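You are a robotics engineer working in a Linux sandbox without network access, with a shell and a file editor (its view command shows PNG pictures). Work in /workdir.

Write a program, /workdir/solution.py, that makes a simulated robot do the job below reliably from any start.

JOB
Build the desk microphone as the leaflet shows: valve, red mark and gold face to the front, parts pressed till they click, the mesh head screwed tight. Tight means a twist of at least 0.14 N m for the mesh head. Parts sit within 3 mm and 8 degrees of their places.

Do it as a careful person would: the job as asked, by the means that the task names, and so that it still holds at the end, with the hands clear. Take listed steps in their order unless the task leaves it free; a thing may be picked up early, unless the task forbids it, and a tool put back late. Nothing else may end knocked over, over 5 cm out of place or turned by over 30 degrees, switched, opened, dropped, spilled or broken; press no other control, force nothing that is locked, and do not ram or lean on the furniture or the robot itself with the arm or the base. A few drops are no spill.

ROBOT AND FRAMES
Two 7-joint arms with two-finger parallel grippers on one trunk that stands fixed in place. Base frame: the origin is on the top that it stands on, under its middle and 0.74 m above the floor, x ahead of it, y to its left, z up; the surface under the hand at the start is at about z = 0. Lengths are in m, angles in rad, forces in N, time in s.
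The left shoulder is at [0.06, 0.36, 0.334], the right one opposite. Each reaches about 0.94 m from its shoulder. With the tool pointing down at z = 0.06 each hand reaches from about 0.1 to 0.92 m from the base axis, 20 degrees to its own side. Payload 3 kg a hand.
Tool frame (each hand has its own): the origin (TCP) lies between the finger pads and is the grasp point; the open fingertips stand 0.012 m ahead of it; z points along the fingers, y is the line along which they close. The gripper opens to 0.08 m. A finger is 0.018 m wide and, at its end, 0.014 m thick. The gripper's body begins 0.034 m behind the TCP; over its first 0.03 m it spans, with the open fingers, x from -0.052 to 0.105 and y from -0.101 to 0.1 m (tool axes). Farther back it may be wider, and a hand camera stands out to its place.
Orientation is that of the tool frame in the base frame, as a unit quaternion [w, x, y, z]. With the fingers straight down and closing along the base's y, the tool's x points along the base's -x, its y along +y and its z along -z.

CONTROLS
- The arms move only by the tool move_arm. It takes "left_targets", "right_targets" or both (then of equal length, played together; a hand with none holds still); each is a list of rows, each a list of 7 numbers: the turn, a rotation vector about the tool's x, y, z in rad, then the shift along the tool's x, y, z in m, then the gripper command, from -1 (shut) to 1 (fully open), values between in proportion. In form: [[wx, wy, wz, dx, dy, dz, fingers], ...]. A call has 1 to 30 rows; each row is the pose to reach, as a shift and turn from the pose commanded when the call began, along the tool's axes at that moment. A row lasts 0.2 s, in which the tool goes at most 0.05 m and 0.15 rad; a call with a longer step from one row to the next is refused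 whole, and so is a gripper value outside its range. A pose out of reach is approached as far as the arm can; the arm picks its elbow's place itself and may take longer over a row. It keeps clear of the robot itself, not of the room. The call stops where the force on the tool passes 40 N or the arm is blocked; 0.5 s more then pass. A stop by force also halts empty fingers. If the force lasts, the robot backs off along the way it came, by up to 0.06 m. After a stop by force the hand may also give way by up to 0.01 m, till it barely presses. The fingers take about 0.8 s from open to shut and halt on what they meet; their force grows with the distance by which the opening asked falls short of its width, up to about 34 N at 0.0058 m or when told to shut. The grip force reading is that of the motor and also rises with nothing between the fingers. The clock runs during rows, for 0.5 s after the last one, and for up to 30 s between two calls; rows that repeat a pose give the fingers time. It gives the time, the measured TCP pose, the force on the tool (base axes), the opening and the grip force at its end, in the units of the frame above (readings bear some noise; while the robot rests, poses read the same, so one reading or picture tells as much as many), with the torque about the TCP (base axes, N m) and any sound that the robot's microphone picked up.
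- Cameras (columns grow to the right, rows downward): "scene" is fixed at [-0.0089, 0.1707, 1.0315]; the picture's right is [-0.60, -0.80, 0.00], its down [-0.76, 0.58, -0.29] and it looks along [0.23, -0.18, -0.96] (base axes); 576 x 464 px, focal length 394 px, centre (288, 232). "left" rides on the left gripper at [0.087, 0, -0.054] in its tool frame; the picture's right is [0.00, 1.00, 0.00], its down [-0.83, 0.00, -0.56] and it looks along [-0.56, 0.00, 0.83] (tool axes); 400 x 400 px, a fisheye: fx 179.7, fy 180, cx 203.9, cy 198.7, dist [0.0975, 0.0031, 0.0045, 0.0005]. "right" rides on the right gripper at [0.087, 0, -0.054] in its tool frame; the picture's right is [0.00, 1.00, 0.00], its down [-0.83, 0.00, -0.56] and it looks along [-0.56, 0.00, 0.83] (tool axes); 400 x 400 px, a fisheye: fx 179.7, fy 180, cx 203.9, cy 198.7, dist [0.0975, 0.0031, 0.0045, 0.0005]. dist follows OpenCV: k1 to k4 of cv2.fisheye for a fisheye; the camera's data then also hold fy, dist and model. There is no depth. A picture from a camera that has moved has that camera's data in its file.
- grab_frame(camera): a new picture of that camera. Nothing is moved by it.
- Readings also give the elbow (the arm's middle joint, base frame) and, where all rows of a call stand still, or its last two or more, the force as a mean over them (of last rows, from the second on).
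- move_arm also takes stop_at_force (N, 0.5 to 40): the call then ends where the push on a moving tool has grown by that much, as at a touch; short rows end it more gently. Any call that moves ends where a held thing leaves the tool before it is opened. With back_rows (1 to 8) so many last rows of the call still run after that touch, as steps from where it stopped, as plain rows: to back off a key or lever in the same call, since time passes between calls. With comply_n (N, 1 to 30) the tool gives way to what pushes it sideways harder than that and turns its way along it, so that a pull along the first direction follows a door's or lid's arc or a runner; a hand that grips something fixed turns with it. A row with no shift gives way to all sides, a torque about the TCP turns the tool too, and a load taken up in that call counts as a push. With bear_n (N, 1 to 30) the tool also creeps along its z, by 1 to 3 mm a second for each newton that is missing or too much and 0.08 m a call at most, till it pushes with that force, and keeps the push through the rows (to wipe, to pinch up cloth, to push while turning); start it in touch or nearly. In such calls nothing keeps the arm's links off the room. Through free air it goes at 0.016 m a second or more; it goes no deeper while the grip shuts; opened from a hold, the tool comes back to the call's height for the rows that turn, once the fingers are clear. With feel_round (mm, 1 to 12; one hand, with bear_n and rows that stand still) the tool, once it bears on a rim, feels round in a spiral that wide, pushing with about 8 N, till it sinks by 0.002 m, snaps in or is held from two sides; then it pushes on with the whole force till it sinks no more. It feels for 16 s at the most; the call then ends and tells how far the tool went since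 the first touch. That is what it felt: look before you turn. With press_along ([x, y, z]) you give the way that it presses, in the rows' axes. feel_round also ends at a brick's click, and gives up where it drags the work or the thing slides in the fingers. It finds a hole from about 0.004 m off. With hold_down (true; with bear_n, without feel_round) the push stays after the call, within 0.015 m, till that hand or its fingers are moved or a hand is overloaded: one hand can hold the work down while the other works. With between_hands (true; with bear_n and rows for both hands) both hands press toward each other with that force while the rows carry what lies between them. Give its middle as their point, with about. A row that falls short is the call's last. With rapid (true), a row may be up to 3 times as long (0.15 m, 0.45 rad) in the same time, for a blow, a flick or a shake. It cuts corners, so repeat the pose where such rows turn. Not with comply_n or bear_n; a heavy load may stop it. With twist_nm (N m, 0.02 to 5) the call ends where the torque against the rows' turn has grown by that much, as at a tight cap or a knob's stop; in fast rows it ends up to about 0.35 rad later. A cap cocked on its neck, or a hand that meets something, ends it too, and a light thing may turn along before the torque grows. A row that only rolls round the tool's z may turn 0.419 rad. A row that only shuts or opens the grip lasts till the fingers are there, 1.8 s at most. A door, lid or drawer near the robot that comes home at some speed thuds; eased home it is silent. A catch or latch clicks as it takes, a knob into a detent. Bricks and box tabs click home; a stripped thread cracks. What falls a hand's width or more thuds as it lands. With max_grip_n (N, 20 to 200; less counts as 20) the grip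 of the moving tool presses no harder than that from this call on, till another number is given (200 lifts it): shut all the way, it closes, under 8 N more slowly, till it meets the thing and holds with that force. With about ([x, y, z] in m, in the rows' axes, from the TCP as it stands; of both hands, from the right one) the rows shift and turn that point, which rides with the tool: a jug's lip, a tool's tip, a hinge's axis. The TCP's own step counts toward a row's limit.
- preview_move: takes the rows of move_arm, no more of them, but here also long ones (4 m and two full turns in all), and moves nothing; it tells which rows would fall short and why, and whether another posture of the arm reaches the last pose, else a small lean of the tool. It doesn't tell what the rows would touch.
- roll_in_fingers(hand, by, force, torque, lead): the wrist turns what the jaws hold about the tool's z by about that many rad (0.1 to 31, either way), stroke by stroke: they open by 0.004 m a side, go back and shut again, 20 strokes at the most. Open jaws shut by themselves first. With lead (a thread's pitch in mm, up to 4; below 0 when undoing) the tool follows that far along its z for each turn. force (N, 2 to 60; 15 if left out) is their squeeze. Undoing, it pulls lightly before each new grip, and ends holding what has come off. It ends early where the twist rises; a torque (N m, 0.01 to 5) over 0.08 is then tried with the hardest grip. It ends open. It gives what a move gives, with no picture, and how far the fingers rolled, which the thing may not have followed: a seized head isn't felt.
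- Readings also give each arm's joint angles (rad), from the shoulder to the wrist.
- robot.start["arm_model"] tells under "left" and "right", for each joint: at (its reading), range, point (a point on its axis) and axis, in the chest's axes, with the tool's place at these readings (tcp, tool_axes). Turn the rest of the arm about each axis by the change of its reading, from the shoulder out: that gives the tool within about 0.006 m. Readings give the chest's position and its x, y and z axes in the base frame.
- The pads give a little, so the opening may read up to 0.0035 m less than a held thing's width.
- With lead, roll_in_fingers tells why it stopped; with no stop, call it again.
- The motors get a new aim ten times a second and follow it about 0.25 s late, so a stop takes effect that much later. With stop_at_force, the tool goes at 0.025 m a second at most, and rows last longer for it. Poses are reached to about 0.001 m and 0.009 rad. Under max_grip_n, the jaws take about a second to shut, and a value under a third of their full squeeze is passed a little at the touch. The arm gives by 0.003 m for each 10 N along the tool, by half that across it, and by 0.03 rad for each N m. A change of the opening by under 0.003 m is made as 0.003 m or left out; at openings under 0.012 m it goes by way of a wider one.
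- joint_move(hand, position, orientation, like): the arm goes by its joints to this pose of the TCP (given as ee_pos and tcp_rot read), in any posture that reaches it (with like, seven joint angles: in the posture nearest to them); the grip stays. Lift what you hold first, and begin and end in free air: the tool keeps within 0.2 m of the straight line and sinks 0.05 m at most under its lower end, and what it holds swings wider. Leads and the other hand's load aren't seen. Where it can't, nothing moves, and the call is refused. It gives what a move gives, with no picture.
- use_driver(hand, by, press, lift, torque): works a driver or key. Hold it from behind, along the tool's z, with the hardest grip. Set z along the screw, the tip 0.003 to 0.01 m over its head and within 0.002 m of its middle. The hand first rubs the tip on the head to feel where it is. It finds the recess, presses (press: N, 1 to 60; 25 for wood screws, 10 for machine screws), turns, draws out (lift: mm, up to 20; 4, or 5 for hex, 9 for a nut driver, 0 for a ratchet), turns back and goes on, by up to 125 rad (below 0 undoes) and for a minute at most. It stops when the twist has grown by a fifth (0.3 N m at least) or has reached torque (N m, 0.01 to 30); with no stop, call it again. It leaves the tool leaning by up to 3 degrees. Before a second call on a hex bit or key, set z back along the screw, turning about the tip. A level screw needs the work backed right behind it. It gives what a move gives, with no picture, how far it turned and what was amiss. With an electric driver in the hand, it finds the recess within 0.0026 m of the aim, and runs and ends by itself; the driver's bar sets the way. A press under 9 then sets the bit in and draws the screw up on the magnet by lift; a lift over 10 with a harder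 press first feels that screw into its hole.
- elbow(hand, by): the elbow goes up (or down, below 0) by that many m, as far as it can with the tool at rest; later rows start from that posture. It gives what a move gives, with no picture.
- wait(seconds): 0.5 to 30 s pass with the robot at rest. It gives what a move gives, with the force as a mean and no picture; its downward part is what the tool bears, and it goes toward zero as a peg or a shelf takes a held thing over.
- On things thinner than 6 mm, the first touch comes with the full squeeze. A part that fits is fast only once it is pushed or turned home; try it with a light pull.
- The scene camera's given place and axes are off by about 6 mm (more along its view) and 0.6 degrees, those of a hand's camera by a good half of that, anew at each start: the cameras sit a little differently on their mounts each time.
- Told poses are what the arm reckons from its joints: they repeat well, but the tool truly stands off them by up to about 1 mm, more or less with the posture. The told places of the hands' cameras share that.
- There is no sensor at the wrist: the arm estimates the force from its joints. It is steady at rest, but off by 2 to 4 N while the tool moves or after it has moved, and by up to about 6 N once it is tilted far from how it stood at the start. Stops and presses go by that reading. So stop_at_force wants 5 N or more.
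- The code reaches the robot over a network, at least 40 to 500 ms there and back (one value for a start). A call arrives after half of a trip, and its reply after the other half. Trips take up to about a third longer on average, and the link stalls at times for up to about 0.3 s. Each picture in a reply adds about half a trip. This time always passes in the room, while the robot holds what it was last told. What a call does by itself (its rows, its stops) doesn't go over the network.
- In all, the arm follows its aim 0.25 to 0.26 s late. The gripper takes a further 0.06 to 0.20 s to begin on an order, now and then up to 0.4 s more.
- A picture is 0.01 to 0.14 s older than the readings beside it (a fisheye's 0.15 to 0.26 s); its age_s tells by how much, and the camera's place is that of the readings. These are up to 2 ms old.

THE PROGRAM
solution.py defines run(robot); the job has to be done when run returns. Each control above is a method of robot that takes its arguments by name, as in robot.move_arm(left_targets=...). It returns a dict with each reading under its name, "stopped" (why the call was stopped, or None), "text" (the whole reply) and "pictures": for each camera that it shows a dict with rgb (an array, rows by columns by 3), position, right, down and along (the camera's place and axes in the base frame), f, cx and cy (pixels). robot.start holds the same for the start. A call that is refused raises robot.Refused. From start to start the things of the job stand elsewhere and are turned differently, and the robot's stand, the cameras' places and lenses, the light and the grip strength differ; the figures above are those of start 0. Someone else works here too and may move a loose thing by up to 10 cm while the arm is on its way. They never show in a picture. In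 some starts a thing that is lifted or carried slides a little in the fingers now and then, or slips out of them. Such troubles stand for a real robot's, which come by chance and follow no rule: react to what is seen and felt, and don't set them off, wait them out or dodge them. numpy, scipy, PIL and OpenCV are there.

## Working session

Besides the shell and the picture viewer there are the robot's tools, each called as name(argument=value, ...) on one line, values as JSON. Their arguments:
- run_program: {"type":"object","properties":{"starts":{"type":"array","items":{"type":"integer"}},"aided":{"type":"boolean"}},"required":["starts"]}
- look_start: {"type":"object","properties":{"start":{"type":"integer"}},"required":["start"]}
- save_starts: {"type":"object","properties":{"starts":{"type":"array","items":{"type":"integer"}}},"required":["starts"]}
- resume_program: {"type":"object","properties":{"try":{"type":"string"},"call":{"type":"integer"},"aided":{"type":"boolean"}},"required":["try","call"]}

Start 0 reads:
time: 0.0
left_ee_pos: [0.6535, 0.1314, 0.3408]
left_tcp_rot: [0.0, 0.0, 1.0, -0.001]
left_wrist_force: [0.0, 0.0, 0.0]
left_moment: [0.0, 0.0, 0.0]
left_finger_gap: 0.0799
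left_finger_force: 0.0
left_joint angles: [0.253, 0.264, 0.127, 1.7, -0.035, 1.18, 0.389]
left_elbow: [0.2139, 0.3089, 0.6182]
right_ee_pos: [0.4541, -0.2835, 0.3213]
right_tcp_rot: [0.0, 0.0, 1.0, 0.0]
right_wrist_force: [0.0, 0.0, 0.0]
right_moment: [0.0, 0.0, 0.0]
right_finger_gap: 0.0799
right_finger_force: 0.1
right_joint angles: [0.086, -0.436, 0.099, 2.546, 0.049, 1.031, 0.15]
right_elbow: [0.0001, -0.357, 0.6549]
chest position: [0.0, -0.0, 0.3338]
chest axes: [[1.0, 0.0, 0.0], [0.0, 1.0, 0.0], [0.0, 0.0, 1.0]]
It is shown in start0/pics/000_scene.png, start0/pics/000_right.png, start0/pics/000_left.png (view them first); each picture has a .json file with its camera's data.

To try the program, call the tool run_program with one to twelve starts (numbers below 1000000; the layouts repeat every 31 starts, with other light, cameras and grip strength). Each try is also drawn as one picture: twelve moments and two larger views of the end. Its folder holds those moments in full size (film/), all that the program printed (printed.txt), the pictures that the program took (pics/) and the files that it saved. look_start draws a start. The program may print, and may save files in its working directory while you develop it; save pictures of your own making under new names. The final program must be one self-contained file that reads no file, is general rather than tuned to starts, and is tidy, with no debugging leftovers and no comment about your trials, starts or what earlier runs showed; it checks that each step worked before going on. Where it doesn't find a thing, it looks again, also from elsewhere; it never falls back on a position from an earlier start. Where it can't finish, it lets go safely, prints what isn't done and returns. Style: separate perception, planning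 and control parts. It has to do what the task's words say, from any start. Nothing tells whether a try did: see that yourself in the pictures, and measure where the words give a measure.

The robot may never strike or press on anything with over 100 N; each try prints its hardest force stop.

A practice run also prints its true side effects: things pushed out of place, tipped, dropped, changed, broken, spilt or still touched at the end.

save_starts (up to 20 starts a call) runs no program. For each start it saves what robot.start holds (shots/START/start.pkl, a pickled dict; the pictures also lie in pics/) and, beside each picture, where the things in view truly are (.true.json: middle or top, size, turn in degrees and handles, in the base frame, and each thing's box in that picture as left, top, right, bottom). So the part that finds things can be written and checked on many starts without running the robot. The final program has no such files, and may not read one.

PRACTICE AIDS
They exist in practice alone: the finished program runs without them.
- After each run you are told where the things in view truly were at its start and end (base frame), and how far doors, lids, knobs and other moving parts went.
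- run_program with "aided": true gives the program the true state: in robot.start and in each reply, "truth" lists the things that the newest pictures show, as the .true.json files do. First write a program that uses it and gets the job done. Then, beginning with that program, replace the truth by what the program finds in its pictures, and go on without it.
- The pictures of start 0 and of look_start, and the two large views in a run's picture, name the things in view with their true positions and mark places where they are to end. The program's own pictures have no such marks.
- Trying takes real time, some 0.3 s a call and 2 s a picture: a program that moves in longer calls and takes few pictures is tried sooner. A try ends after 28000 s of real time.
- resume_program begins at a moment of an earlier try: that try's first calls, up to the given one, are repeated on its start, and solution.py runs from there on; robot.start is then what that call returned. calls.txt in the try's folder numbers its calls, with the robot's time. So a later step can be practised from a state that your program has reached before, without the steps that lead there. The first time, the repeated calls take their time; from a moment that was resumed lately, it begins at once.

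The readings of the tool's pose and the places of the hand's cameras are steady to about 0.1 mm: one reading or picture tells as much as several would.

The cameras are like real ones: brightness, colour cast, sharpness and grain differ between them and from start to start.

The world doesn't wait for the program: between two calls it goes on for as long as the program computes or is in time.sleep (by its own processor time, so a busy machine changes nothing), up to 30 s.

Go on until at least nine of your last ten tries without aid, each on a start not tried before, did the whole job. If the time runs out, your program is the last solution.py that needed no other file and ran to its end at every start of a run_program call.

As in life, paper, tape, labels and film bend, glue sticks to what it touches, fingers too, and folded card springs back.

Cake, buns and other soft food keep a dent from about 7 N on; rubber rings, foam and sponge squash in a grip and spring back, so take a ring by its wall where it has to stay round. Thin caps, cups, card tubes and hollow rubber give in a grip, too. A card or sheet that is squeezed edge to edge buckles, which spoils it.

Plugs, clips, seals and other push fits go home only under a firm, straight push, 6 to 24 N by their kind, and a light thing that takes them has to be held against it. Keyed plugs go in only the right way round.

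```bash
cd /workdir; ls -laR . | head -60; for f in start0/pics/*.json; do echo $f; cat $f; echo; done; nproc; free -g; python3 -c "import cv2, numpy, scipy; print(cv2.__version__, numpy.__version__, scipy.__version__)"; python3 --version
```

```text
.:
total 16
drwxr-xr-x  4 agent agent 4096 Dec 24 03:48 .
drwxr-xr-x 22 root  root  4096 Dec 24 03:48 ..
drwxr-xr-x  2 agent agent 4096 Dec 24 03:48 pics
drwxr-xr-x  3 agent agent 4096 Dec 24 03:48 start0

./pics:
total 8
drwxr-xr-x 2 agent agent 4096 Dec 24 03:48 .
drwxr-xr-x 4 agent agent 4096 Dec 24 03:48 ..

./start0:
total 12
drwxr-xr-x 3 agent agent 4096 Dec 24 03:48 .
drwxr-xr-x 4 agent agent 4096 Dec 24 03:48 ..
drwxr-xr-x 2 agent agent 4096 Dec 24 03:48 pics

./start0/pics:
total 812
drwxr-xr-x 2 agent agent   4096 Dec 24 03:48 .
drwxr-xr-x 3 agent agent   4096 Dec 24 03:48 ..
-rw-r--r-- 1 agent agent    266 Jan  1  1970 000_left.json
-rw-r--r-- 1 agent agent 173388 Jan  1  1970 000_left.png
-rw-r--r-- 1 agent agent    271 Jan  1  1970 000_right.json
-rw-r--r-- 1 agent agent 243549 Jan  1  1970 000_right.png
-rw-r--r-- 1 agent agent    200 Jan  1  1970 000_scene.json
-rw-r--r-- 1 agent agent 385921 Jan  1  1970 000_scene.png
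start0/pics/000_left.json
{"position": [0.568, 0.1321, 0.3955], "right": [0.0002, 1.0, -0.001], "down": [0.8269, 0.0004, 0.5624], "along": [0.5624, -0.001, -0.8269], "f": 179.7, "cx": 203.9, "cy": 198.7, "fy": 180.0, "dist": [0.0975, 0.0031, 0.0045, 0.0005], "model": "fisheye", "age_s": 0.2}
start0/pics/000_right.json
{"position": [0.3676, -0.2836, 0.3744], "right": [-0.0009, 1.0, 0.0002], "down": [0.8268, 0.0006, 0.5626], "along": [0.5626, 0.0007, -0.8268], "f": 179.7, "cx": 203.9, "cy": 198.7, "fy": 180.0, "dist": [0.0975, 0.0031, 0.0045, 0.0005], "model": "fisheye", "age_s": 0.259}
start0/pics/000_scene.json
{"position": [-0.0089, 0.1707, 1.0315], "right": [-0.6032, -0.7976, 0.0], "down": [-0.7623, 0.5765, -0.2942], "along": [0.2346, -0.1774, -0.9558], "f": 394.3, "cx": 288.0, "cy": 232.0, "age_s": 0.094}
2
               total        used        free      shared  buff/cache   available
Mem:               3           0           3           0           0           3
Swap:              0           0           0
4.12.0 2.3.5 1.16.1
Python 3.13.15
```

View /workdir/start0/pics/000_scene.png

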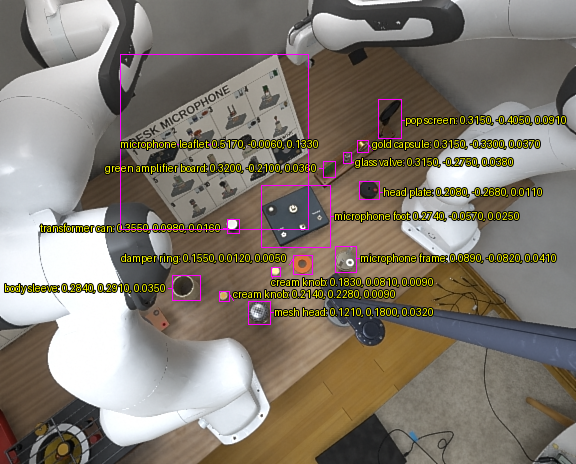

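View /workdir/start0/pics/000_right.png

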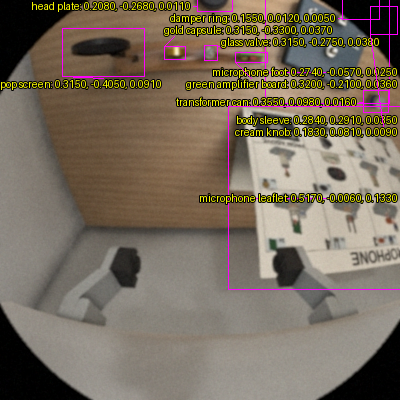

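View /workdir/start0/pics/000_left.png

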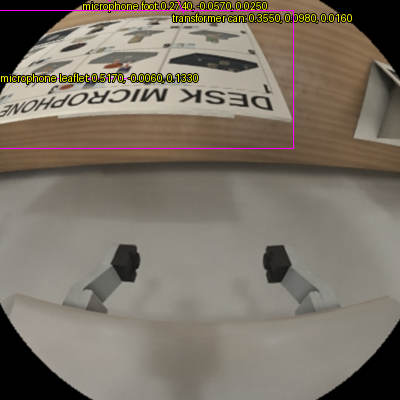

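save_starts(starts=[0,1,2,3,4,5,6,7,8,9,10,11,12,13,14,15])

```text
shots/0: start.pkl, pics/000_scene.true.json, pics/000_right.true.json, pics/000_left.true.json
shots/1: start.pkl, pics/000_scene.true.json, pics/000_right.true.json, pics/000_left.true.json
shots/2: start.pkl, pics/000_scene.true.json, pics/000_right.true.json, pics/000_left.true.json
shots/3: start.pkl, pics/000_scene.true.json, pics/000_right.true.json, pics/000_left.true.json
shots/4: start.pkl, pics/000_scene.true.json, pics/000_right.true.json, pics/000_left.true.json
shots/5: start.pkl, pics/000_scene.true.json, pics/000_right.true.json, pics/000_left.true.json
shots/6: start.pkl, pics/000_scene.true.json, pics/000_right.true.json, pics/000_left.true.json
shots/7: start.pkl, pics/000_scene.true.json, pics/000_right.true.json, pics/000_left.true.json
shots/8: start.pkl, pics/000_scene.true.json, pics/000_right.true.json, pics/000_left.true.json
shots/9: start.pkl, pics/000_scene.true.json, pics/000_right.true.json, pics/000_left.true.json
shots/10: start.pkl, pics/000_scene.true.json, pics/000_right.true.json, pics/000_left.true.json
shots/11: start.pkl, pics/000_scene.true.json, pics/000_right.true.json, pics/000_left.true.json
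shots/12: start.pkl, pics/000_scene.true.json, pics/000_right.true.json, pics/000_left.true.json
shots/13: start.pkl, pics/000_scene.true.json, pics/000_right.true.json, pics/000_left.true.json
shots/14: start.pkl, pics/000_scene.true.json, pics/000_right.true.json, pics/000_left.true.json
shots/15: start.pkl, pics/000_scene.true.json, pics/000_right.true.json, pics/000_left.true.json
```

save_starts(starts=[16,17,18,19,20,21,22,23,24,25,26,27,28,29,30])

```text
shots/16: start.pkl, pics/000_scene.true.json, pics/000_right.true.json, pics/000_left.true.json
shots/17: start.pkl, pics/000_scene.true.json, pics/000_right.true.json, pics/000_left.true.json
shots/18: start.pkl, pics/000_scene.true.json, pics/000_right.true.json, pics/000_left.true.json
shots/19: start.pkl, pics/000_scene.true.json, pics/000_right.true.json, pics/000_left.true.json
shots/20: start.pkl, pics/000_scene.true.json, pics/000_right.true.json, pics/000_left.true.json
shots/21: start.pkl, pics/000_scene.true.json, pics/000_right.true.json, pics/000_left.true.json
shots/22: start.pkl, pics/000_scene.true.json, pics/000_right.true.json, pics/000_left.true.json
shots/23: start.pkl, pics/000_scene.true.json, pics/000_right.true.json, pics/000_left.true.json
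shots/24: start.pkl, pics/000_scene.true.json, pics/000_right.true.json, pics/000_left.true.json
shots/25: start.pkl, pics/000_scene.true.json, pics/000_right.true.json, pics/000_left.true.json
shots/26: start.pkl, pics/000_scene.true.json, pics/000_right.true.json, pics/000_left.true.json
shots/27: start.pkl, pics/000_scene.true.json, pics/000_right.true.json, pics/000_left.true.json
shots/28: start.pkl, pics/000_scene.true.json, pics/000_right.true.json, pics/000_left.true.json
shots/29: start.pkl, pics/000_scene.true.json, pics/000_right.true.json, pics/000_left.true.json
shots/30: start.pkl, pics/000_scene.true.json, pics/000_right.true.json, pics/000_left.true.json
```

```bash
cd /workdir; ls shots/0 shots/0/pics; cat shots/0/pics/000_scene.true.json; python3 -c "
import pickle
d=pickle.load(open('shots/0/start.pkl','rb'))
for k,v in d.items():
    if k=='pictures':
        for c,p in v.items(): print(c,{a:(b.shape if hasattr(b,'shape') else b) for a,b in p.items()})
    else: print(k,repr(v))
"
```

```text
shots/0:
pics
start.pkl

shots/0/pics:
000_left.json
000_left.png
000_left.true.json
000_right.json
000_right.png
000_right.true.json
000_scene.json
000_scene.png
000_scene.true.json
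{"time_s": 0.0, "things": [{"name": "microphone foot", "centre": [0.274, -0.057, 0.025], "size": [0.152, 0.125, 0.05], "yaw": -102.0, "tilt": 0, "foot_top_z": [0.0, 0.05], "box": [261, 185, 330, 247]}, {"name": "damper ring", "centre": [0.155, 0.012, 0.005], "size": [0.05, 0.05, 0.01], "yaw": -91.0, "tilt": 0, "foot_top_z": [0.0, 0.01], "box": [293, 255, 312, 274]}, {"name": "green amplifier board", "centre": [0.32, -0.21, 0.036], "size": [0.04, 0.008, 0.056], "yaw": -90.0, "tilt": 3, "foot_top_z": [0.008, 0.064], "box": [323, 161, 335, 177]}, {"name": "body sleeve", "centre": [0.284, 0.291, 0.035], "size": [0.054, 0.054, 0.07], "yaw": -117.0, "tilt": 0, "foot_top_z": [0.0, 0.07], "box": [172, 275, 200, 300]}, {"name": "transformer can", "centre": [0.355, 0.098, 0.016], "size": [0.03, 0.03, 0.032], "yaw": -99.0, "tilt": 0, "foot_top_z": [0.0, 0.032], "box": [227, 219, 239, 233]}, {"name": "microphone frame", "centre": [0.089, -0.082, 0.041], "size": [0.054, 0.054, 0.082], "yaw": -71.0, "tilt": 0, "foot_top_z": [0.0, 0.082], "box": [335, 246, 356, 272]}, {"name": "glass valve", "centre": [0.315, -0.275, 0.038], "size": [0.019, 0.019, 0.046], "yaw": -90.0, "tilt": 0, "foot_top_z": [0.015, 0.061], "box": [343, 152, 351, 163]}, {"name": "head plate", "centre": [0.208, -0.268, 0.011], "size": [0.054, 0.054, 0.021], "yaw": -51.0, "tilt": 0, "foot_top_z": [0.0, 0.021], "box": [359, 181, 379, 199]}, {"name": "gold capsule", "centre": [0.315, -0.33, 0.037], "size": [0.032, 0.012, 0.049], "yaw": -90.0, "tilt": 0, "foot_top_z": [0.012, 0.061], "box": [357, 140, 368, 152]}, {"name": "mesh head", "centre": [0.121, 0.18, 0.032], "size": [0.054, 0.054, 0.063], "yaw": -54.0, "tilt": 0, "foot_top_z": [0.0, 0.063], "box": [248, 301, 270, 324]}, {"name": "cream knob", "centre": [0.183, 0.081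, 0.009], "size": [0.022, 0.022, 0.017], "yaw": -75.0, "tilt": 0, "foot_top_z": [0.0, 0.017], "box": [271, 267, 280, 276]}, {"name": "cream knob", "centre": [0.214, 0.228, 0.009], "size": [0.022, 0.022, 0.017], "yaw": -123.0, "tilt": 0, "foot_top_z": [0.0, 0.017], "box": [219, 291, 229, 301]}, {"name": "pop screen", "centre": [0.315, -0.405, 0.091], "size": [0.07, 0.012, 0.172], "yaw": -90.0, "tilt": 0, "foot_top_z": [0.005, 0.177], "box": [378, 99, 401, 138]}, {"name": "microphone leaflet", "centre": [0.517, -0.006, 0.133], "size": [0.42, 0.193, 0.265], "yaw": -94.0, "tilt": 0, "foot_top_z": [0.0, 0.265], "box": [120, 54, 308, 229]}]}stopped None
text 'time: 0.0\nleft_ee_pos: [0.6535, 0.1314, 0.3408]\nleft_tcp_rot: [0.0, 0.0, 1.0, -0.001]\nleft_wrist_force: [0.0, 0.0, 0.0]\nleft_moment: [0.0, 0.0, 0.0]\nleft_finger_gap: 0.0799\nleft_finger_force: 0.0\nleft_joint angles: [0.253, 0.264, 0.127, 1.7, -0.035, 1.18, 0.389]\nleft_elbow: [0.2139, 0.3089, 0.6182]\nright_ee_pos: [0.4541, -0.2835, 0.3213]\nright_tcp_rot: [0.0, 0.0, 1.0, 0.0]\nright_wrist_force: [0.0, 0.0, 0.0]\nright_moment: [0.0, 0.0, 0.0]\nright_finger_gap: 0.0799\nright_finger_force: 0.1\nright_joint angles: [0.086, -0.436, 0.099, 2.546, 0.049, 1.031, 0.15]\nright_elbow: [0.0001, -0.357, 0.6549]\nchest position: [0.0, -0.0, 0.3338]\nchest axes: [[1.0, 0.0, 0.0], [0.0, 1.0, 0.0], [0.0, 0.0, 1.0]]'
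time 0.0
left_ee_pos [0.6535, 0.1314, 0.3408]
left_tcp_rot [0.0, 0.0, 1.0, -0.001]
left_wrist_force [0.0, 0.0, 0.0]
left_moment [0.0, 0.0, 0.0]
left_finger_gap 0.0799
left_finger_force 0.0
left_joint angles [0.253, 0.264, 0.127, 1.7, -0.035, 1.18, 0.389]
left_elbow [0.2139, 0.3089, 0.6182]
right_ee_pos [0.4541, -0.2835, 0.3213]
right_tcp_rot [0.0, 0.0, 1.0, 0.0]
right_wrist_force [0.0, 0.0, 0.0]
right_moment [0.0, 0.0, 0.0]
right_finger_gap 0.0799
right_finger_force 0.1
right_joint angles [0.086, -0.436, 0.099, 2.546, 0.049, 1.031, 0.15]
right_elbow [0.0001, -0.357, 0.6549]
chest position [0.0, -0.0, 0.3338]
chest axes [[1.0, 0.0, 0.0], [0.0, 1.0, 0.0], [0.0, 0.0, 1.0]]
scene {'position': (3,), 'right': (3,), 'down': (3,), 'along': (3,), 'f': 394.3, 'cx': 288.0, 'cy': 232.0, 'age_s': 0.094, 'rgb': (464, 576, 3)}
right {'position': (3,), 'right': (3,), 'down': (3,), 'along': (3,), 'f': 179.7, 'cx': 203.9, 'cy': 198.7, 'fy': 180.0, 'dist': (4,), 'model': 'fisheye', 'age_s': 0.259, 'rgb': (400, 400, 3)}
left {'position': (3,), 'right': (3,), 'down': (3,), 'along': (3,), 'f': 179.7, 'cx': 203.9, 'cy': 198.7, 'fy': 180.0, 'dist': (4,), 'model': 'fisheye', 'age_s': 0.2, 'rgb': (400, 400, 3)}
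arm_model {'left': {'at': [0.25325, 0.26424, 0.12793, 1.69908, -0.03491, 1.18054, 0.38921], 'range': [[-2.86234, 2.86234], [-1.72788, 1.72788], [-2.86234, 2.86234], [0.10472, 3.03687], [-2.86234, 2.86234], [-0.57596, 3.12414], [-3.64774, 2.07694]], 'point': [[0.06, 0.36, 0.0], [0.06, 0.36, 0.0], [0.1399, 0.3393, 0.3051], [0.2137, 0.3093, 0.2837], [0.5723, 0.165, 0.2139], [0.5723, 0.165, 0.2139], [0.6536, 0.1314, 0.1069]], 'axis': [[0.0, 0.0, -1.0], [0.2505, 0.9681, 0.0], [-0.2528, 0.0654, -0.9653], [0.3677, 0.9294, -0.0333], [-0.8552, 0.352, 0.3804], [0.3802, 0.9249, -0.0011], [0.0005, 0.001, 1.0]], 'slides': [False, False, False, False, False, False, False], 'tcp': [0.6536, 0.1313, 0.0069], 'tool_axes': [[-1.0, 0.0008, 0.0005], [0.0008, 1.0, -0.001], [-0.0005, -0.001, -1.0]]}, 'right': {'at': [0.08604, -0.43668, 0.10001, 2.54626, 0.04939, 1.03114, 0.1508], 'range': [[-2.86234, 2.86234], [-1.72788, 1.72788], [-2.86234, 2.86234], [0.10472, 3.03687], [-2.86234, 2.86234], [-0.57596, 3.12414], [-3.64774, 2.07694]], 'point': [[0.06, -0.36, 0.0], [0.06, -0.36, 0.0], [-0.0732, -0.3715, 0.2864], [0.0002, -0.3569, 0.3211], [0.3671, -0.2968, 0.1943], [0.3671, -0.2968, 0.1943], [0.454, -0.2835, 0.0873]], 'axis': [[0.0, 0.0, 1.0], [-0.086, 0.9963, 0.0], [-0.4214, -0.0364, 0.9061], [-0.1757, 0.9835, -0.0422], [0.8478, 0.1294, -0.5142], [-0.1508, 0.9886, 0.0001], [-0.0004, 0.0, -1.0]], 'slides': [False, False, False, False, False, False, False], 'tcp': [0.454, -0.2835, -0.0127], 'tool_axes': [[-1.0, -0.0005, 0.0004], [-0.0005, 1.0, 0.0], [-0.0004, 0.0, -1.0]]}}
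```

```bash
cd /workdir; python3 -c "
import json
for s in range(31):
    t=json.load(open(f'shots/{s}/pics/000_scene.true.json'))['things']
    print(s, ' | '.join(f\"{x['name'].split()[-1][:5]} {x['centre'][0]:.3f},{x['centre'][1]:.3f} {x['yaw']:.0f}\" for x in t))
"
mkdir -p dev; python3 -c "
import cv2, numpy as np
ims=[cv2.imread(f'shots/{s}/pics/000_scene.png') for s in range(12)]
cv2.imwrite('dev/m.png', np.vstack([np.hstack(ims[i:i+3]) for i in range(0,9,3)]))
"
```

```text
0 foot 0.274,-0.057 -102 | ring 0.155,0.012 -91 | board 0.320,-0.210 -90 | sleev 0.284,0.291 -117 | can 0.355,0.098 -99 | frame 0.089,-0.082 -71 | valve 0.315,-0.275 -90 | plate 0.208,-0.268 -51 | capsu 0.315,-0.330 -90 | head 0.121,0.180 -54 | knob 0.183,0.081 -75 | knob 0.214,0.228 -123 | scree 0.315,-0.405 -90 | leafl 0.517,-0.006 -94
1 foot 0.242,-0.073 -102 | ring 0.239,0.064 -109 | board 0.320,-0.210 -90 | sleev 0.275,0.286 -70 | can 0.366,0.065 -113 | frame 0.176,-0.217 -88 | valve 0.315,-0.275 -90 | plate 0.224,-0.315 -97 | capsu 0.315,-0.330 -90 | head 0.221,0.169 -109 | knob 0.283,0.163 -87 | knob 0.374,0.178 -56 | scree 0.315,-0.405 -90 | leafl 0.545,0.114 -103
2 foot 0.232,-0.063 -112 | ring 0.224,0.118 -101 | board 0.320,-0.210 -90 | sleev 0.341,0.292 -88 | can 0.291,0.108 -114 | frame 0.178,-0.220 -95 | valve 0.315,-0.275 -90 | plate 0.253,-0.341 -113 | capsu 0.315,-0.330 -90 | head 0.143,0.101 -73 | knob 0.338,0.090 -83 | knob 0.176,0.263 -79 | scree 0.315,-0.405 -90 | leafl 0.500,-0.018 -100
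3 foot 0.307,-0.051 -70 | ring 0.222,0.109 -87 | board 0.320,-0.210 -90 | sleev 0.307,0.308 -79 | can 0.355,0.108 -69 | frame 0.106,-0.142 -89 | valve 0.315,-0.275 -90 | plate 0.150,-0.241 -99 | capsu 0.315,-0.330 -90 | head 0.135,0.064 -103 | knob 0.249,0.172 -57 | knob 0.295,0.227 -84 | scree 0.315,-0.405 -90 | leafl 0.593,-0.114 -88
4 foot 0.280,-0.071 -103 | ring 0.261,0.068 -98 | board 0.320,-0.210 -90 | sleev 0.174,0.259 -117 | can 0.328,0.060 -63 | frame 0.124,-0.183 -122 | valve 0.315,-0.275 -90 | plate 0.223,-0.243 -75 | capsu 0.315,-0.330 -90 | head 0.125,0.062 -108 | knob 0.268,0.130 -97 | knob 0.291,0.268 -68 | scree 0.315,-0.405 -90 | leafl 0.511,0.150 -81
5 foot 0.291,-0.062 -109 | ring 0.106,0.013 -72 | board 0.320,-0.210 -90 | sleev 0.299,0.283 -115 | can 0.318,0.083 -59 | frame 0.094,-0.074 -71 | valve 0.315,-0.275 -90 | plate 0.197,-0.214 -81 | capsu 0.315,-0.330 -90 | head 0.147,0.161 -91 | knob 0.363,0.142 -113 | knob 0.171,0.222 -114 | scree 0.315,-0.405 -90 | leafl 0.543,0.145 -98
6 foot 0.265,-0.053 -96 | ring 0.229,0.114 -84 | board 0.320,-0.210 -90 | sleev 0.344,0.279 -103 | can 0.396,0.045 -80 | frame 0.210,-0.204 -54 | valve 0.315,-0.275 -90 | plate 0.199,-0.330 -97 | capsu 0.315,-0.330 -90 | head 0.126,0.095 -59 | knob 0.318,0.166 -114 | knob 0.365,0.203 -99 | scree 0.315,-0.405 -90 | leafl 0.567,0.083 -100
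7 foot 0.276,-0.063 -93 | ring 0.239,0.115 -123 | board 0.320,-0.210 -90 | sleev 0.135,0.189 -70 | can 0.414,0.014 -112 | frame 0.104,-0.080 -111 | valve 0.315,-0.275 -90 | plate 0.230,-0.190 -78 | capsu 0.315,-0.330 -90 | head 0.346,0.086 -61 | knob 0.265,0.194 -79 | knob 0.407,0.151 -81 | scree 0.315,-0.405 -90 | leafl 0.576,-0.055 -83
8 foot 0.306,-0.024 -96 | ring 0.150,0.031 -88 | board 0.320,-0.160 -90 | sleev 0.346,0.339 -76 | can 0.319,0.102 -63 | frame 0.098,-0.083 -83 | valve 0.315,-0.225 -90 | plate 0.126,-0.239 -126 | capsu 0.315,-0.280 -90 | head 0.205,0.225 -109 | knob 0.327,0.215 -73 | knob 0.402,0.279 -90 | scree 0.315,-0.355 -90 | leafl 0.563,0.171 -100
9 foot 0.248,-0.082 -92 | ring 0.221,0.070 -89 | board 0.320,-0.210 -90 | sleev 0.332,0.309 -115 | can 0.285,0.079 -106 | frame 0.128,-0.164 -103 | valve 0.315,-0.275 -90 | plate 0.252,-0.234 -62 | capsu 0.315,-0.330 -90 | head 0.144,0.108 -118 | knob 0.297,0.129 -79 | knob 0.243,0.221 -117 | scree 0.315,-0.405 -90 | leafl 0.563,0.107 -86
10 foot 0.297,-0.060 -105 | ring 0.122,0.039 -118 | board 0.320,-0.210 -90 | sleev 0.137,0.142 -86 | can 0.386,0.083 -96 | frame 0.190,-0.214 -88 | valve 0.315,-0.275 -90 | plate 0.206,-0.296 -87 | capsu 0.315,-0.330 -90 | head 0.234,0.216 -104 | knob 0.408,0.129 -83 | knob 0.332,0.241 -61 | scree 0.315,-0.405 -90 | leafl 0.571,-0.024 -84
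11 foot 0.263,-0.068 -99 | ring 0.132,0.043 -106 | board 0.320,-0.210 -90 | sleev 0.191,0.297 -92 | can 0.315,0.104 -101 | frame 0.241,-0.208 -113 | valve 0.315,-0.275 -90 | plate 0.121,-0.225 -122 | capsu 0.315,-0.330 -90 | head 0.211,0.195 -102 | knob 0.218,0.067 -114 | knob 0.297,0.213 -109 | scree 0.315,-0.405 -90 | leafl 0.517,0.046 -76
12 foot 0.301,-0.067 -102 | ring 0.150,0.082 -89 | board 0.320,-0.210 -90 | sleev 0.325,0.308 -54 | can 0.183,-0.010 -58 | frame 0.208,-0.219 -68 | valve 0.315,-0.275 -90 | plate 0.227,-0.344 -109 | capsu 0.315,-0.330 -90 | head 0.200,0.172 -71 | knob 0.306,0.134 -89 | knob 0.304,0.226 -114 | scree 0.315,-0.405 -90 | leafl 0.535,-0.115 -89
13 foot 0.292,-0.040 -84 | ring 0.163,0.022 -69 | board 0.320,-0.210 -90 | sleev 0.201,0.278 -111 | can 0.349,0.081 -116 | frame 0.191,-0.190 -66 | valve 0.315,-0.275 -90 | plate 0.185,-0.321 -125 | capsu 0.315,-0.330 -90 | head 0.241,0.186 -79 | knob 0.370,0.153 -118 | knob 0.234,0.107 -118 | scree 0.315,-0.405 -90 | leafl 0.508,0.089 -90
14 foot 0.236,-0.081 -88 | ring 0.134,0.077 -62 | board 0.320,-0.210 -90 | sleev 0.112,0.165 -68 | can 0.347,0.025 -106 | frame 0.093,-0.090 -65 | valve 0.315,-0.275 -90 | plate 0.202,-0.273 -96 | capsu 0.315,-0.330 -90 | head 0.213,0.172 -118 | knob 0.309,0.082 -121 | knob 0.358,0.182 -98 | scree 0.315,-0.405 -90 | leafl 0.552,-0.066 -104
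15 foot 0.289,-0.113 -98 | ring 0.263,0.036 -79 | board 0.320,-0.260 -90 | sleev 0.171,0.221 -96 | can 0.353,0.047 -65 | frame 0.237,-0.255 -106 | valve 0.315,-0.325 -90 | plate 0.202,-0.384 -124 | capsu 0.315,-0.380 -90 | head 0.181,0.123 -100 | knob 0.341,0.096 -63 | knob 0.301,0.177 -107 | scree 0.315,-0.455 -90 | leafl 0.516,-0.092 -87
16 foot 0.285,-0.059 -78 | ring 0.105,-0.012 -69 | board 0.320,-0.210 -90 | sleev 0.115,0.215 -95 | can 0.335,0.086 -85 | frame 0.117,-0.197 -80 | valve 0.315,-0.275 -90 | plate 0.233,-0.323 -80 | capsu 0.315,-0.330 -90 | head 0.107,0.096 -94 | knob 0.396,0.130 -84 | knob 0.182,0.207 -114 | scree 0.315,-0.405 -90 | leafl 0.548,0.015 -84
17 foot 0.302,-0.116 -74 | ring 0.161,-0.071 -69 | board 0.320,-0.260 -90 | sleev 0.141,0.217 -75 | can 0.323,0.009 -100 | frame 0.169,-0.272 -83 | valve 0.315,-0.325 -90 | plate 0.191,-0.361 -74 | capsu 0.315,-0.380 -90 | head 0.107,0.036 -127 | knob 0.243,0.032 -83 | knob 0.187,0.055 -103 | scree 0.315,-0.455 -90 | leafl 0.593,0.051 -94
18 foot 0.296,-0.011 -68 | ring 0.138,0.115 -98 | board 0.320,-0.160 -90 | sleev 0.308,0.333 -100 | can 0.391,0.133 -78 | frame 0.131,-0.134 -126 | valve 0.315,-0.225 -90 | plate 0.133,-0.249 -105 | capsu 0.315,-0.280 -90 | head 0.149,0.213 -122 | knob 0.389,0.194 -127 | knob 0.188,0.297 -89 | scree 0.315,-0.355 -90 | leafl 0.560,0.038 -95
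19 foot 0.302,-0.034 -91 | ring 0.171,-0.014 -122 | board 0.320,-0.210 -90 | sleev 0.101,0.136 -127 | can 0.332,0.115 -92 | frame 0.206,-0.208 -79 | valve 0.315,-0.275 -90 | plate 0.109,-0.211 -61 | capsu 0.315,-0.330 -90 | head 0.238,0.178 -94 | knob 0.375,0.160 -119 | knob 0.353,0.226 -99 | scree 0.315,-0.405 -90 | leafl 0.568,0.134 -89
20 foot 0.239,-0.060 -74 | ring 0.186,0.080 -92 | board 0.320,-0.210 -90 | sleev 0.143,0.203 -99 | can 0.332,0.064 -86 | frame 0.131,-0.197 -82 | valve 0.315,-0.275 -90 | plate 0.263,-0.326 -90 | capsu 0.315,-0.330 -90 | head 0.228,0.173 -120 | knob 0.267,0.100 -100 | knob 0.176,0.261 -84 | scree 0.315,-0.405 -90 | leafl 0.545,0.046 -87
21 foot 0.219,-0.074 -99 | ring 0.240,0.057 -90 | board 0.320,-0.210 -90 | sleev 0.102,0.190 -105 | can 0.361,0.052 -115 | frame 0.194,-0.212 -56 | valve 0.315,-0.275 -90 | plate 0.234,-0.325 -62 | capsu 0.315,-0.330 -90 | head 0.201,0.185 -79 | knob 0.309,0.051 -106 | knob 0.272,0.163 -125 | scree 0.315,-0.405 -90 | leafl 0.548,-0.016 -103
22 foot 0.302,-0.056 -94 | ring 0.138,-0.026 -121 | board 0.320,-0.210 -90 | sleev 0.202,0.293 -115 | can 0.416,0.052 -104 | frame 0.118,-0.185 -118 | valve 0.315,-0.275 -90 | plate 0.195,-0.286 -110 | capsu 0.315,-0.330 -90 | head 0.179,0.201 -72 | knob 0.322,0.069 -101 | knob 0.356,0.243 -110 | scree 0.315,-0.405 -90 | leafl 0.584,0.027 -88
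23 foot 0.237,-0.062 -95 | ring 0.218,0.067 -105 | board 0.320,-0.210 -90 | sleev 0.215,0.268 -70 | can 0.311,0.098 -67 | frame 0.132,-0.207 -77 | valve 0.315,-0.275 -90 | plate 0.240,-0.279 -113 | capsu 0.315,-0.330 -90 | head 0.189,0.181 -112 | knob 0.288,0.149 -86 | knob 0.309,0.238 -64 | scree 0.315,-0.405 -90 | leafl 0.527,0.119 -105
24 foot 0.279,-0.060 -79 | ring 0.244,0.133 -90 | board 0.320,-0.210 -90 | sleev 0.110,0.131 -88 | can 0.331,0.070 -106 | frame 0.108,-0.092 -103 | valve 0.315,-0.275 -90 | plate 0.209,-0.207 -60 | capsu 0.315,-0.330 -90 | head 0.241,0.205 -85 | knob 0.256,0.077 -115 | knob 0.338,0.178 -98 | scree 0.315,-0.405 -90 | leafl 0.526,0.081 -103
25 foot 0.265,-0.094 -84 | ring 0.093,-0.064 -88 | board 0.320,-0.260 -90 | sleev 0.173,0.254 -122 | can 0.432,-0.089 -79 | frame 0.098,-0.224 -108 | valve 0.315,-0.325 -90 | plate 0.197,-0.348 -92 | capsu 0.315,-0.380 -90 | head 0.114,0.048 -95 | knob 0.295,0.060 -98 | knob 0.244,0.190 -72 | scree 0.315,-0.455 -90 | leafl 0.589,-0.058 -95
26 foot 0.248,-0.068 -104 | ring 0.117,-0.025 -96 | board 0.320,-0.210 -90 | sleev 0.137,0.144 -69 | can 0.320,0.080 -92 | frame 0.246,-0.210 -93 | valve 0.315,-0.275 -90 | plate 0.152,-0.229 -71 | capsu 0.315,-0.330 -90 | head 0.234,0.181 -86 | knob 0.199,0.120 -89 | knob 0.254,0.113 -107 | scree 0.315,-0.405 -90 | leafl 0.489,0.052 -87
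27 foot 0.266,-0.073 -100 | ring 0.141,0.089 -69 | board 0.320,-0.210 -90 | sleev 0.129,0.181 -63 | can 0.312,0.059 -101 | frame 0.116,-0.079 -64 | valve 0.315,-0.275 -90 | plate 0.178,-0.259 -114 | capsu 0.315,-0.330 -90 | head 0.212,0.174 -101 | knob 0.238,0.108 -76 | knob 0.377,0.139 -59 | scree 0.315,-0.405 -90 | leafl 0.573,-0.052 -78
28 foot 0.240,-0.055 -85 | ring 0.115,0.057 -121 | board 0.320,-0.210 -90 | sleev 0.098,0.149 -73 | can 0.377,0.035 -111 | frame 0.242,-0.192 -104 | valve 0.315,-0.275 -90 | plate 0.193,-0.316 -121 | capsu 0.315,-0.330 -90 | head 0.237,0.164 -93 | knob 0.336,0.134 -80 | knob 0.307,0.203 -71 | scree 0.315,-0.405 -90 | leafl 0.545,-0.019 -84
29 foot 0.280,-0.053 -95 | ring 0.106,0.054 -82 | board 0.320,-0.210 -90 | sleev 0.296,0.316 -77 | can 0.317,0.063 -76 | frame 0.158,-0.119 -100 | valve 0.315,-0.275 -90 | plate 0.108,-0.231 -110 | capsu 0.315,-0.330 -90 | head 0.220,0.215 -111 | knob 0.370,0.081 -113 | knob 0.293,0.194 -99 | scree 0.315,-0.405 -90 | leafl 0.544,-0.095 -101
30 foot 0.252,-0.067 -72 | ring 0.101,0.027 -62 | board 0.320,-0.210 -90 | sleev 0.218,0.285 -98 | can 0.403,0.057 -103 | frame 0.154,-0.220 -71 | valve 0.315,-0.275 -90 | plate 0.251,-0.292 -70 | capsu 0.315,-0.330 -90 | head 0.210,0.177 -69 | knob 0.282,0.163 -90 | knob 0.396,0.169 -58 | scree 0.315,-0.405 -90 | leafl 0.554,0.010 -91
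```

View /workdir/dev/m.png

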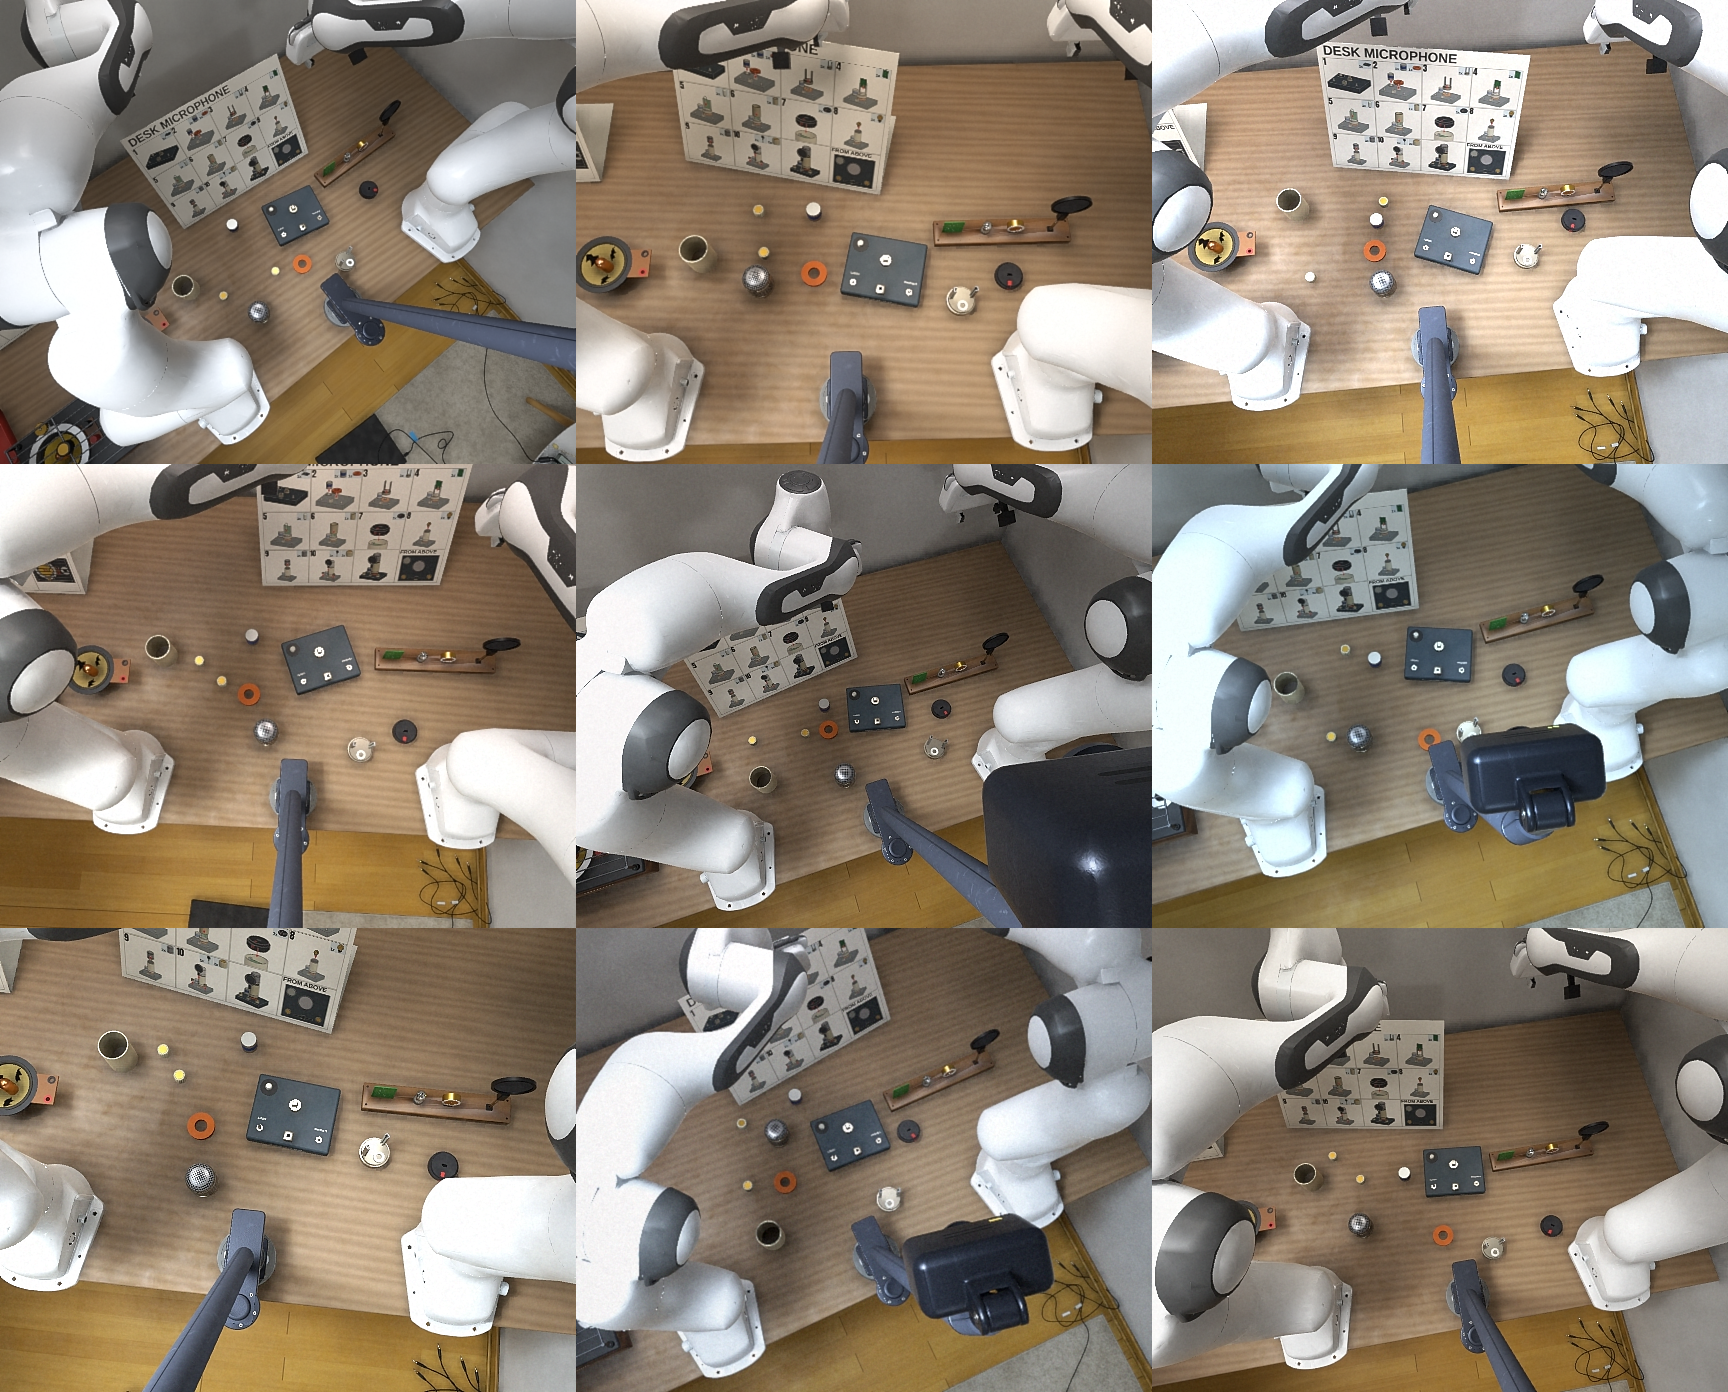

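```bash
cd /workdir; cat > dev/cam.py <<'EOF'
import numpy as np, cv2, json, pickle
class Cam:
    def __init__(s,p):
        s.rgb=p.get('rgb'); s.pos=np.array(p['position'],float)
        s.R=np.array([p['right'],p['down'],p['along']],float)
        u,_,vt=np.linalg.svd(s.R); s.R=u@vt
        s.f=p['f']; s.fy=p.get('fy',p['f']); s.cx=p['cx']; s.cy=p['cy']
        s.dist=np.array(p['dist']) if p.get('model')=='fisheye' else None
    def proj(s,P):
        P=np.asarray(P,float); q=(P-s.pos)@s.R.T
        if s.dist is None:
            return np.stack([s.cx+s.f*q[...,0]/q[...,2], s.cy+s.fy*q[...,1]/q[...,2]],-1)
        r=np.hypot(q[...,0],q[...,1])+1e-12; t=np.arctan2(r,q[...,2]); k=s.dist; t2=t*t
        td=t*(1+t2*(k[0]+t2*(k[1]+t2*(k[2]+t2*k[3]))))
        return np.stack([s.cx+s.f*td*q[...,0]/r, s.cy+s.fy*td*q[...,1]/r],-1)
    def ray(s,uv):
        uv=np.asarray(uv,float); x=(uv[...,0]-s.cx)/s.f; y=(uv[...,1]-s.cy)/s.fy
        if s.dist is None: d=np.stack([x,y,np.ones_like(x)],-1)
        else:
            td=np.hypot(x,y)+1e-12; t=td.copy(); k=s.dist
            for _ in range(12):
                t2=t*t; f=t*(1+t2*(k[0]+t2*(k[1]+t2*(k[2]+t2*k[3]))))-td
                t=t-f/(1+t2*(3*k[0]+t2*(5*k[1]+t2*(7*k[2]+t2*9*k[3]))))
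            d=np.stack([np.sin(t)*x/td,np.sin(t)*y/td,np.cos(t)],-1)
        d=d@s.R; return d/np.linalg.norm(d,axis=-1,keepdims=True)
    def onz(s,uv,z):
        d=s.ray(uv); t=(z-s.pos[2])/d[...,2]; return s.pos+d*t[...,None]
    def warp(s,o,ex,ey,w,h,interp=cv2.INTER_CUBIC):
        j,i=np.meshgrid(np.arange(w)-(w-1)/2,np.arange(h)-(h-1)/2)
        P=np.array(o)+j[...,None]*np.array(ex)+i[...,None]*np.array(ey)
        uv=s.proj(P).astype(np.float32)
        return cv2.remap(s.rgb,uv[...,0],uv[...,1],interp)
    def look(s,target,half,n=400,up=(0,0,1)):
        d=np.array(target)-s.pos; d/=np.linalg.norm(d)
        r=np.cross(d,up); r/=np.linalg.norm(r); dn=np.cross(d,r)
        return s.warp(target,r*2*half/n,dn*2*half/n,n,n)
def load(path):
    p=json.load(open(path[:-4]+'.json')); p['rgb']=cv2.imread(path)[...,::-1].copy(); return Cam(p)
def tri(cams,uvs):
    A=np.zeros((3,3)); b=np.zeros(3)
    for c,uv in zip(cams,uvs):
        d=c.ray(uv); M=np.eye(3)-np.outer(d,d); A+=M; b+=M@c.pos
    return np.linalg.solve(A,b)
def save(path,im): cv2.imwrite(path,np.ascontiguousarray(im[...,::-1]) if im.ndim==3 else im)
def grid(ims,n):
    ims=list(ims)
    while len(ims)%n: ims.append(np.zeros_like(ims[0]))
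    return np.vstack([np.hstack(ims[i:i+n]) for i in range(0,len(ims),n)])
EOF
cd dev; python3 -c "
from cam import *
s=load('../shots/0/pics/000_scene.png'); r=load('../shots/0/pics/000_right.png'); l=load('../shots/0/pics/000_left.png')
print(tri([s,r],[(277,55),(261,277)]), tri([s,l],[(120,141),(290,119)]))
print(s.onz((308,156),0), s.onz((183,228),0))
print(s.onz((314,177),0), s.onz((388,125),0), s.onz((395,135),0), s.onz((321,188),0))
for i in range(12):
    c=load(f'../shots/{i}/pics/000_scene.png'); print(c.pos,c.f)
    d=pickle.load(open(f'../shots/{i}/start.pkl','rb')); print('   ',d['left_ee_pos'],d['right_ee_pos'],d['left_tcp_rot'], d['pictures']['left']['f'],d['pictures']['left']['cx'],d['pictures']['right']['f'],d['chest position'])
"
```

```text
[ 0.54659156 -0.2169473   0.26502856] [0.58636352 0.2001676  0.24509341]
[ 0.3937579  -0.20676823  0.        ] [0.42738103 0.20222644 0.        ]
[ 0.33072857 -0.17936578  0.        ] [ 0.33084777 -0.46067362  0.        ] [ 0.29290035 -0.45480296  0.        ] [ 0.29197249 -0.17410345  0.        ]
[-0.0089  0.1707  1.0315] 394.3
    [0.6535, 0.1314, 0.3408] [0.4541, -0.2835, 0.3213] [0.0, 0.0, 1.0, -0.001] 179.7 203.9 179.7 [0.0, -0.0, 0.3338]
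[-0.0557 -0.0372  1.032 ] 542.5
    [0.5539, 0.0802, 0.3047] [0.4808, -0.4063, 0.3598] [0.0, 0.0, 1.0, 0.0] 179.7 203.9 179.7 [0.0, 0.0, 0.3342]
[-0.0494 -0.0035  1.0559] 477.7
    [0.5582, 0.0401, 0.373] [0.5005, -0.416, 0.2952] [0.0, 0.0, 1.0, 0.0] 179.7 203.9 179.7 [0.0, 0.0001, 0.3341]
[ 0.0082 -0.0074  1.0278] 465.9
    [0.5478, 0.0517, 0.3557] [0.4237, -0.3658, 0.3461] [0.0, -0.001, 1.0, 0.0] 179.7 203.9 179.7 [0.0001, -0.0, 0.3339]
[-0.0868  0.0836  1.063 ] 411.9
    [0.4855, 0.0069, 0.3053] [0.5278, -0.3874, 0.3744] [0.0, -0.001, 1.0, 0.0] 179.7 203.9 179.7 [0.0001, 0.0001, 0.334]
[-0.1767  0.0945  1.3971] 637.4
    [0.5324, 0.0777, 0.39] [0.5309, -0.3725, 0.3743] [0.0, 0.0, 1.0, 0.0] 179.7 203.9 179.7 [0.0, 0.0, 0.334]
[-0.0314 -0.0771  1.0871] 603.5
    [0.4831, 0.0442, 0.3735] [0.5694, -0.3839, 0.3116] [0.0, 0.0, 1.0, 0.0] 179.7 203.9 179.7 [0.0001, 0.0002, 0.334]
[-0.1373  0.0874  1.3996] 637.4
    [0.4851, 0.0143, 0.3706] [0.5335, -0.4398, 0.3214] [0.0, 0.0, 1.0, 0.0] 179.7 203.9 179.7 [0.0002, 0.0001, 0.3341]
[-0.0011  0.0699  1.035 ] 416.9
    [0.5401, 0.1712, 0.3334] [0.6288, -0.2978, 0.2908] [-0.001, 0.0, 1.0, 0.0] 179.7 203.9 179.7 [0.0, -0.0, 0.334]
[-0.071   0.1473  1.0245] 470.1
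    [0.4828, 0.0472, 0.3808] [0.4238, -0.3098, 0.2912] [0.0, 0.0, 1.0, 0.0] 179.7 203.9 179.7 [0.0001, -0.0, 0.3342]
[ 0.0654 -0.0964  1.0489] 556.2
    [0.5829, 0.1148, 0.3495] [0.4402, -0.3458, 0.3245] [0.0, 0.0, 1.0, 0.0] 179.7 203.9 179.7 [0.0001, 0.0, 0.334]
[-0.0336  0.0496  1.0054] 519.7
    [0.5529, 0.0926, 0.3071] [0.426, -0.3342, 0.2911] [0.0, 0.0, 1.0, 0.001] 179.7 203.9 179.7 [0.0, -0.0001, 0.3338]
```

```bash
cd /workdir; cat > dev/rig.py <<'EOF'
import numpy as np, math
from scipy.spatial.transform import Rotation as Rot
def quat2R(q): return Rot.from_quat([q[1],q[2],q[3],q[0]]).as_matrix()
def R2quat(R):
    q=Rot.from_matrix(R).as_quat(); return [float(q[3]),float(q[0]),float(q[1]),float(q[2])]
DOWN=np.diag([-1.,1,-1])
def Rz(a): return Rot.from_rotvec([0,0,a]).as_matrix()
def Ry(a): return Rot.from_rotvec([0,a,0]).as_matrix()
def Rx(a): return Rot.from_rotvec([a,0,0]).as_matrix()
def ori(yaw=0,pitch=0):
    "yaw about base z; pitch>0 points the fingers forward"
    return Rz(math.radians(yaw))@Ry(-math.radians(pitch))@DOWN
class Rig:
    def __init__(s,robot):
        s.robot=robot; s.r=robot.start
        s.grip={h:min(1,s.r[h+'_finger_gap']/0.04-1) for h in('left','right')}
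    def pose(s,h): return np.array(s.r[h+'_ee_pos']),quat2R(s.r[h+'_tcp_rot'])
    def rows(s,h,p,R,grip,step,astep):
        p0,R0=s.pose(h)
        d=R0.T@(np.array(p)-p0); w=Rot.from_matrix(R0.T@R).as_rotvec()
        n=max(1,math.ceil(np.linalg.norm(d)/step),math.ceil(np.linalg.norm(w)/astep))
        return n,[[*map(float,w*k/n),*map(float,d*k/n),float(grip)] for k in range(1,n+1)]
    def go(s,h,p,R=None,gap=None,step=0.045,astep=0.14,hold=0,**kw):
        if R is None: R=s.pose(h)[1]
        if gap is not None: s.grip[h]=gap/0.04-1
        while True:
            n,rows=s.rows(h,p,R,s.grip[h],step,astep)
            rows+= [rows[-1]]*hold
            s.r=s.robot.move_arm(**{h+'_targets':rows[:30]},**kw)
            if s.r['stopped']: print('STOP',h,s.r['stopped']); break
            if len(rows)<=30: break
        return s.r
    def fingers(s,h,gap,**kw):
        s.grip[h]=gap/0.04-1
        s.r=s.robot.move_arm(**{h+'_targets':[[0,0,0,0,0,0,s.grip[h]]]},**kw); return s.r
    def snap(s,cam):
        r=s.robot.grab_frame(camera=cam); s.last=r; return r['pictures'][cam]
    def show(s,h,tag=''):
        r=s.r; print(tag,'t=%.1f'%r['time'],h,r[h+'_ee_pos'],r[h+'_tcp_rot'],'F',r[h+'_wrist_force'],'M',r[h+'_moment'],'gap',r[h+'_finger_gap'],r[h+'_finger_force'],'stop',r['stopped'],{k:v for k,v in r.items() if not k.startswith(('left','right','chest')) and k not in('text','pictures','truth','time','stopped','arm_model')})
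EOF
cat > solution.py <<'EOF'
import sys, os
sys.path.insert(0,'/workdir/dev')
import numpy as np, math
from rig import *
def run(robot):
    print(os.getcwd(), os.listdir('.'))
    g=Rig(robot)
    print(robot.start['truth'])
    tr=robot.start['truth']
    tr=tr['things'] if isinstance(tr,dict) else tr
    L=[t for t in tr if 'leaflet' in t['name']][0]
    c=np.array(L['centre']); yaw=L['yaw']+90
    Q=Rz(math.radians(yaw)); back=Q[:,0]; left=Q[:,1]
    base=np.array([c[0],c[1],0])-0.0965*back
    up=back*math.cos(math.radians(62))+np.array([0,0,math.sin(math.radians(62))])
    nrm=np.cross(up,left); print(nrm)
    g.go('left',[0.35,0.45,0.4],ori(0))
    print(g.r['text']); print(g.r['pictures'].keys())
    R=ori(yaw,45)
    g.go('right',[0.35,-0.2,0.35],R)
    for row,v in enumerate([0.21,0.13,0.05]):
        for u in ([-0.15,-0.05,0.05,0.15] if row%2==0 else [0.15,0.05,-0.05,-0.15]):
            P=base+up*v+left*u
            cam=P+nrm*0.105
            p=cam-R@np.array([0.087,0,-0.054])
            g.go('right',p,R,hold=1); g.show('right')
            g.snap('right')
    print(g.last['text'])
EOF
```

```text
(no output)
```

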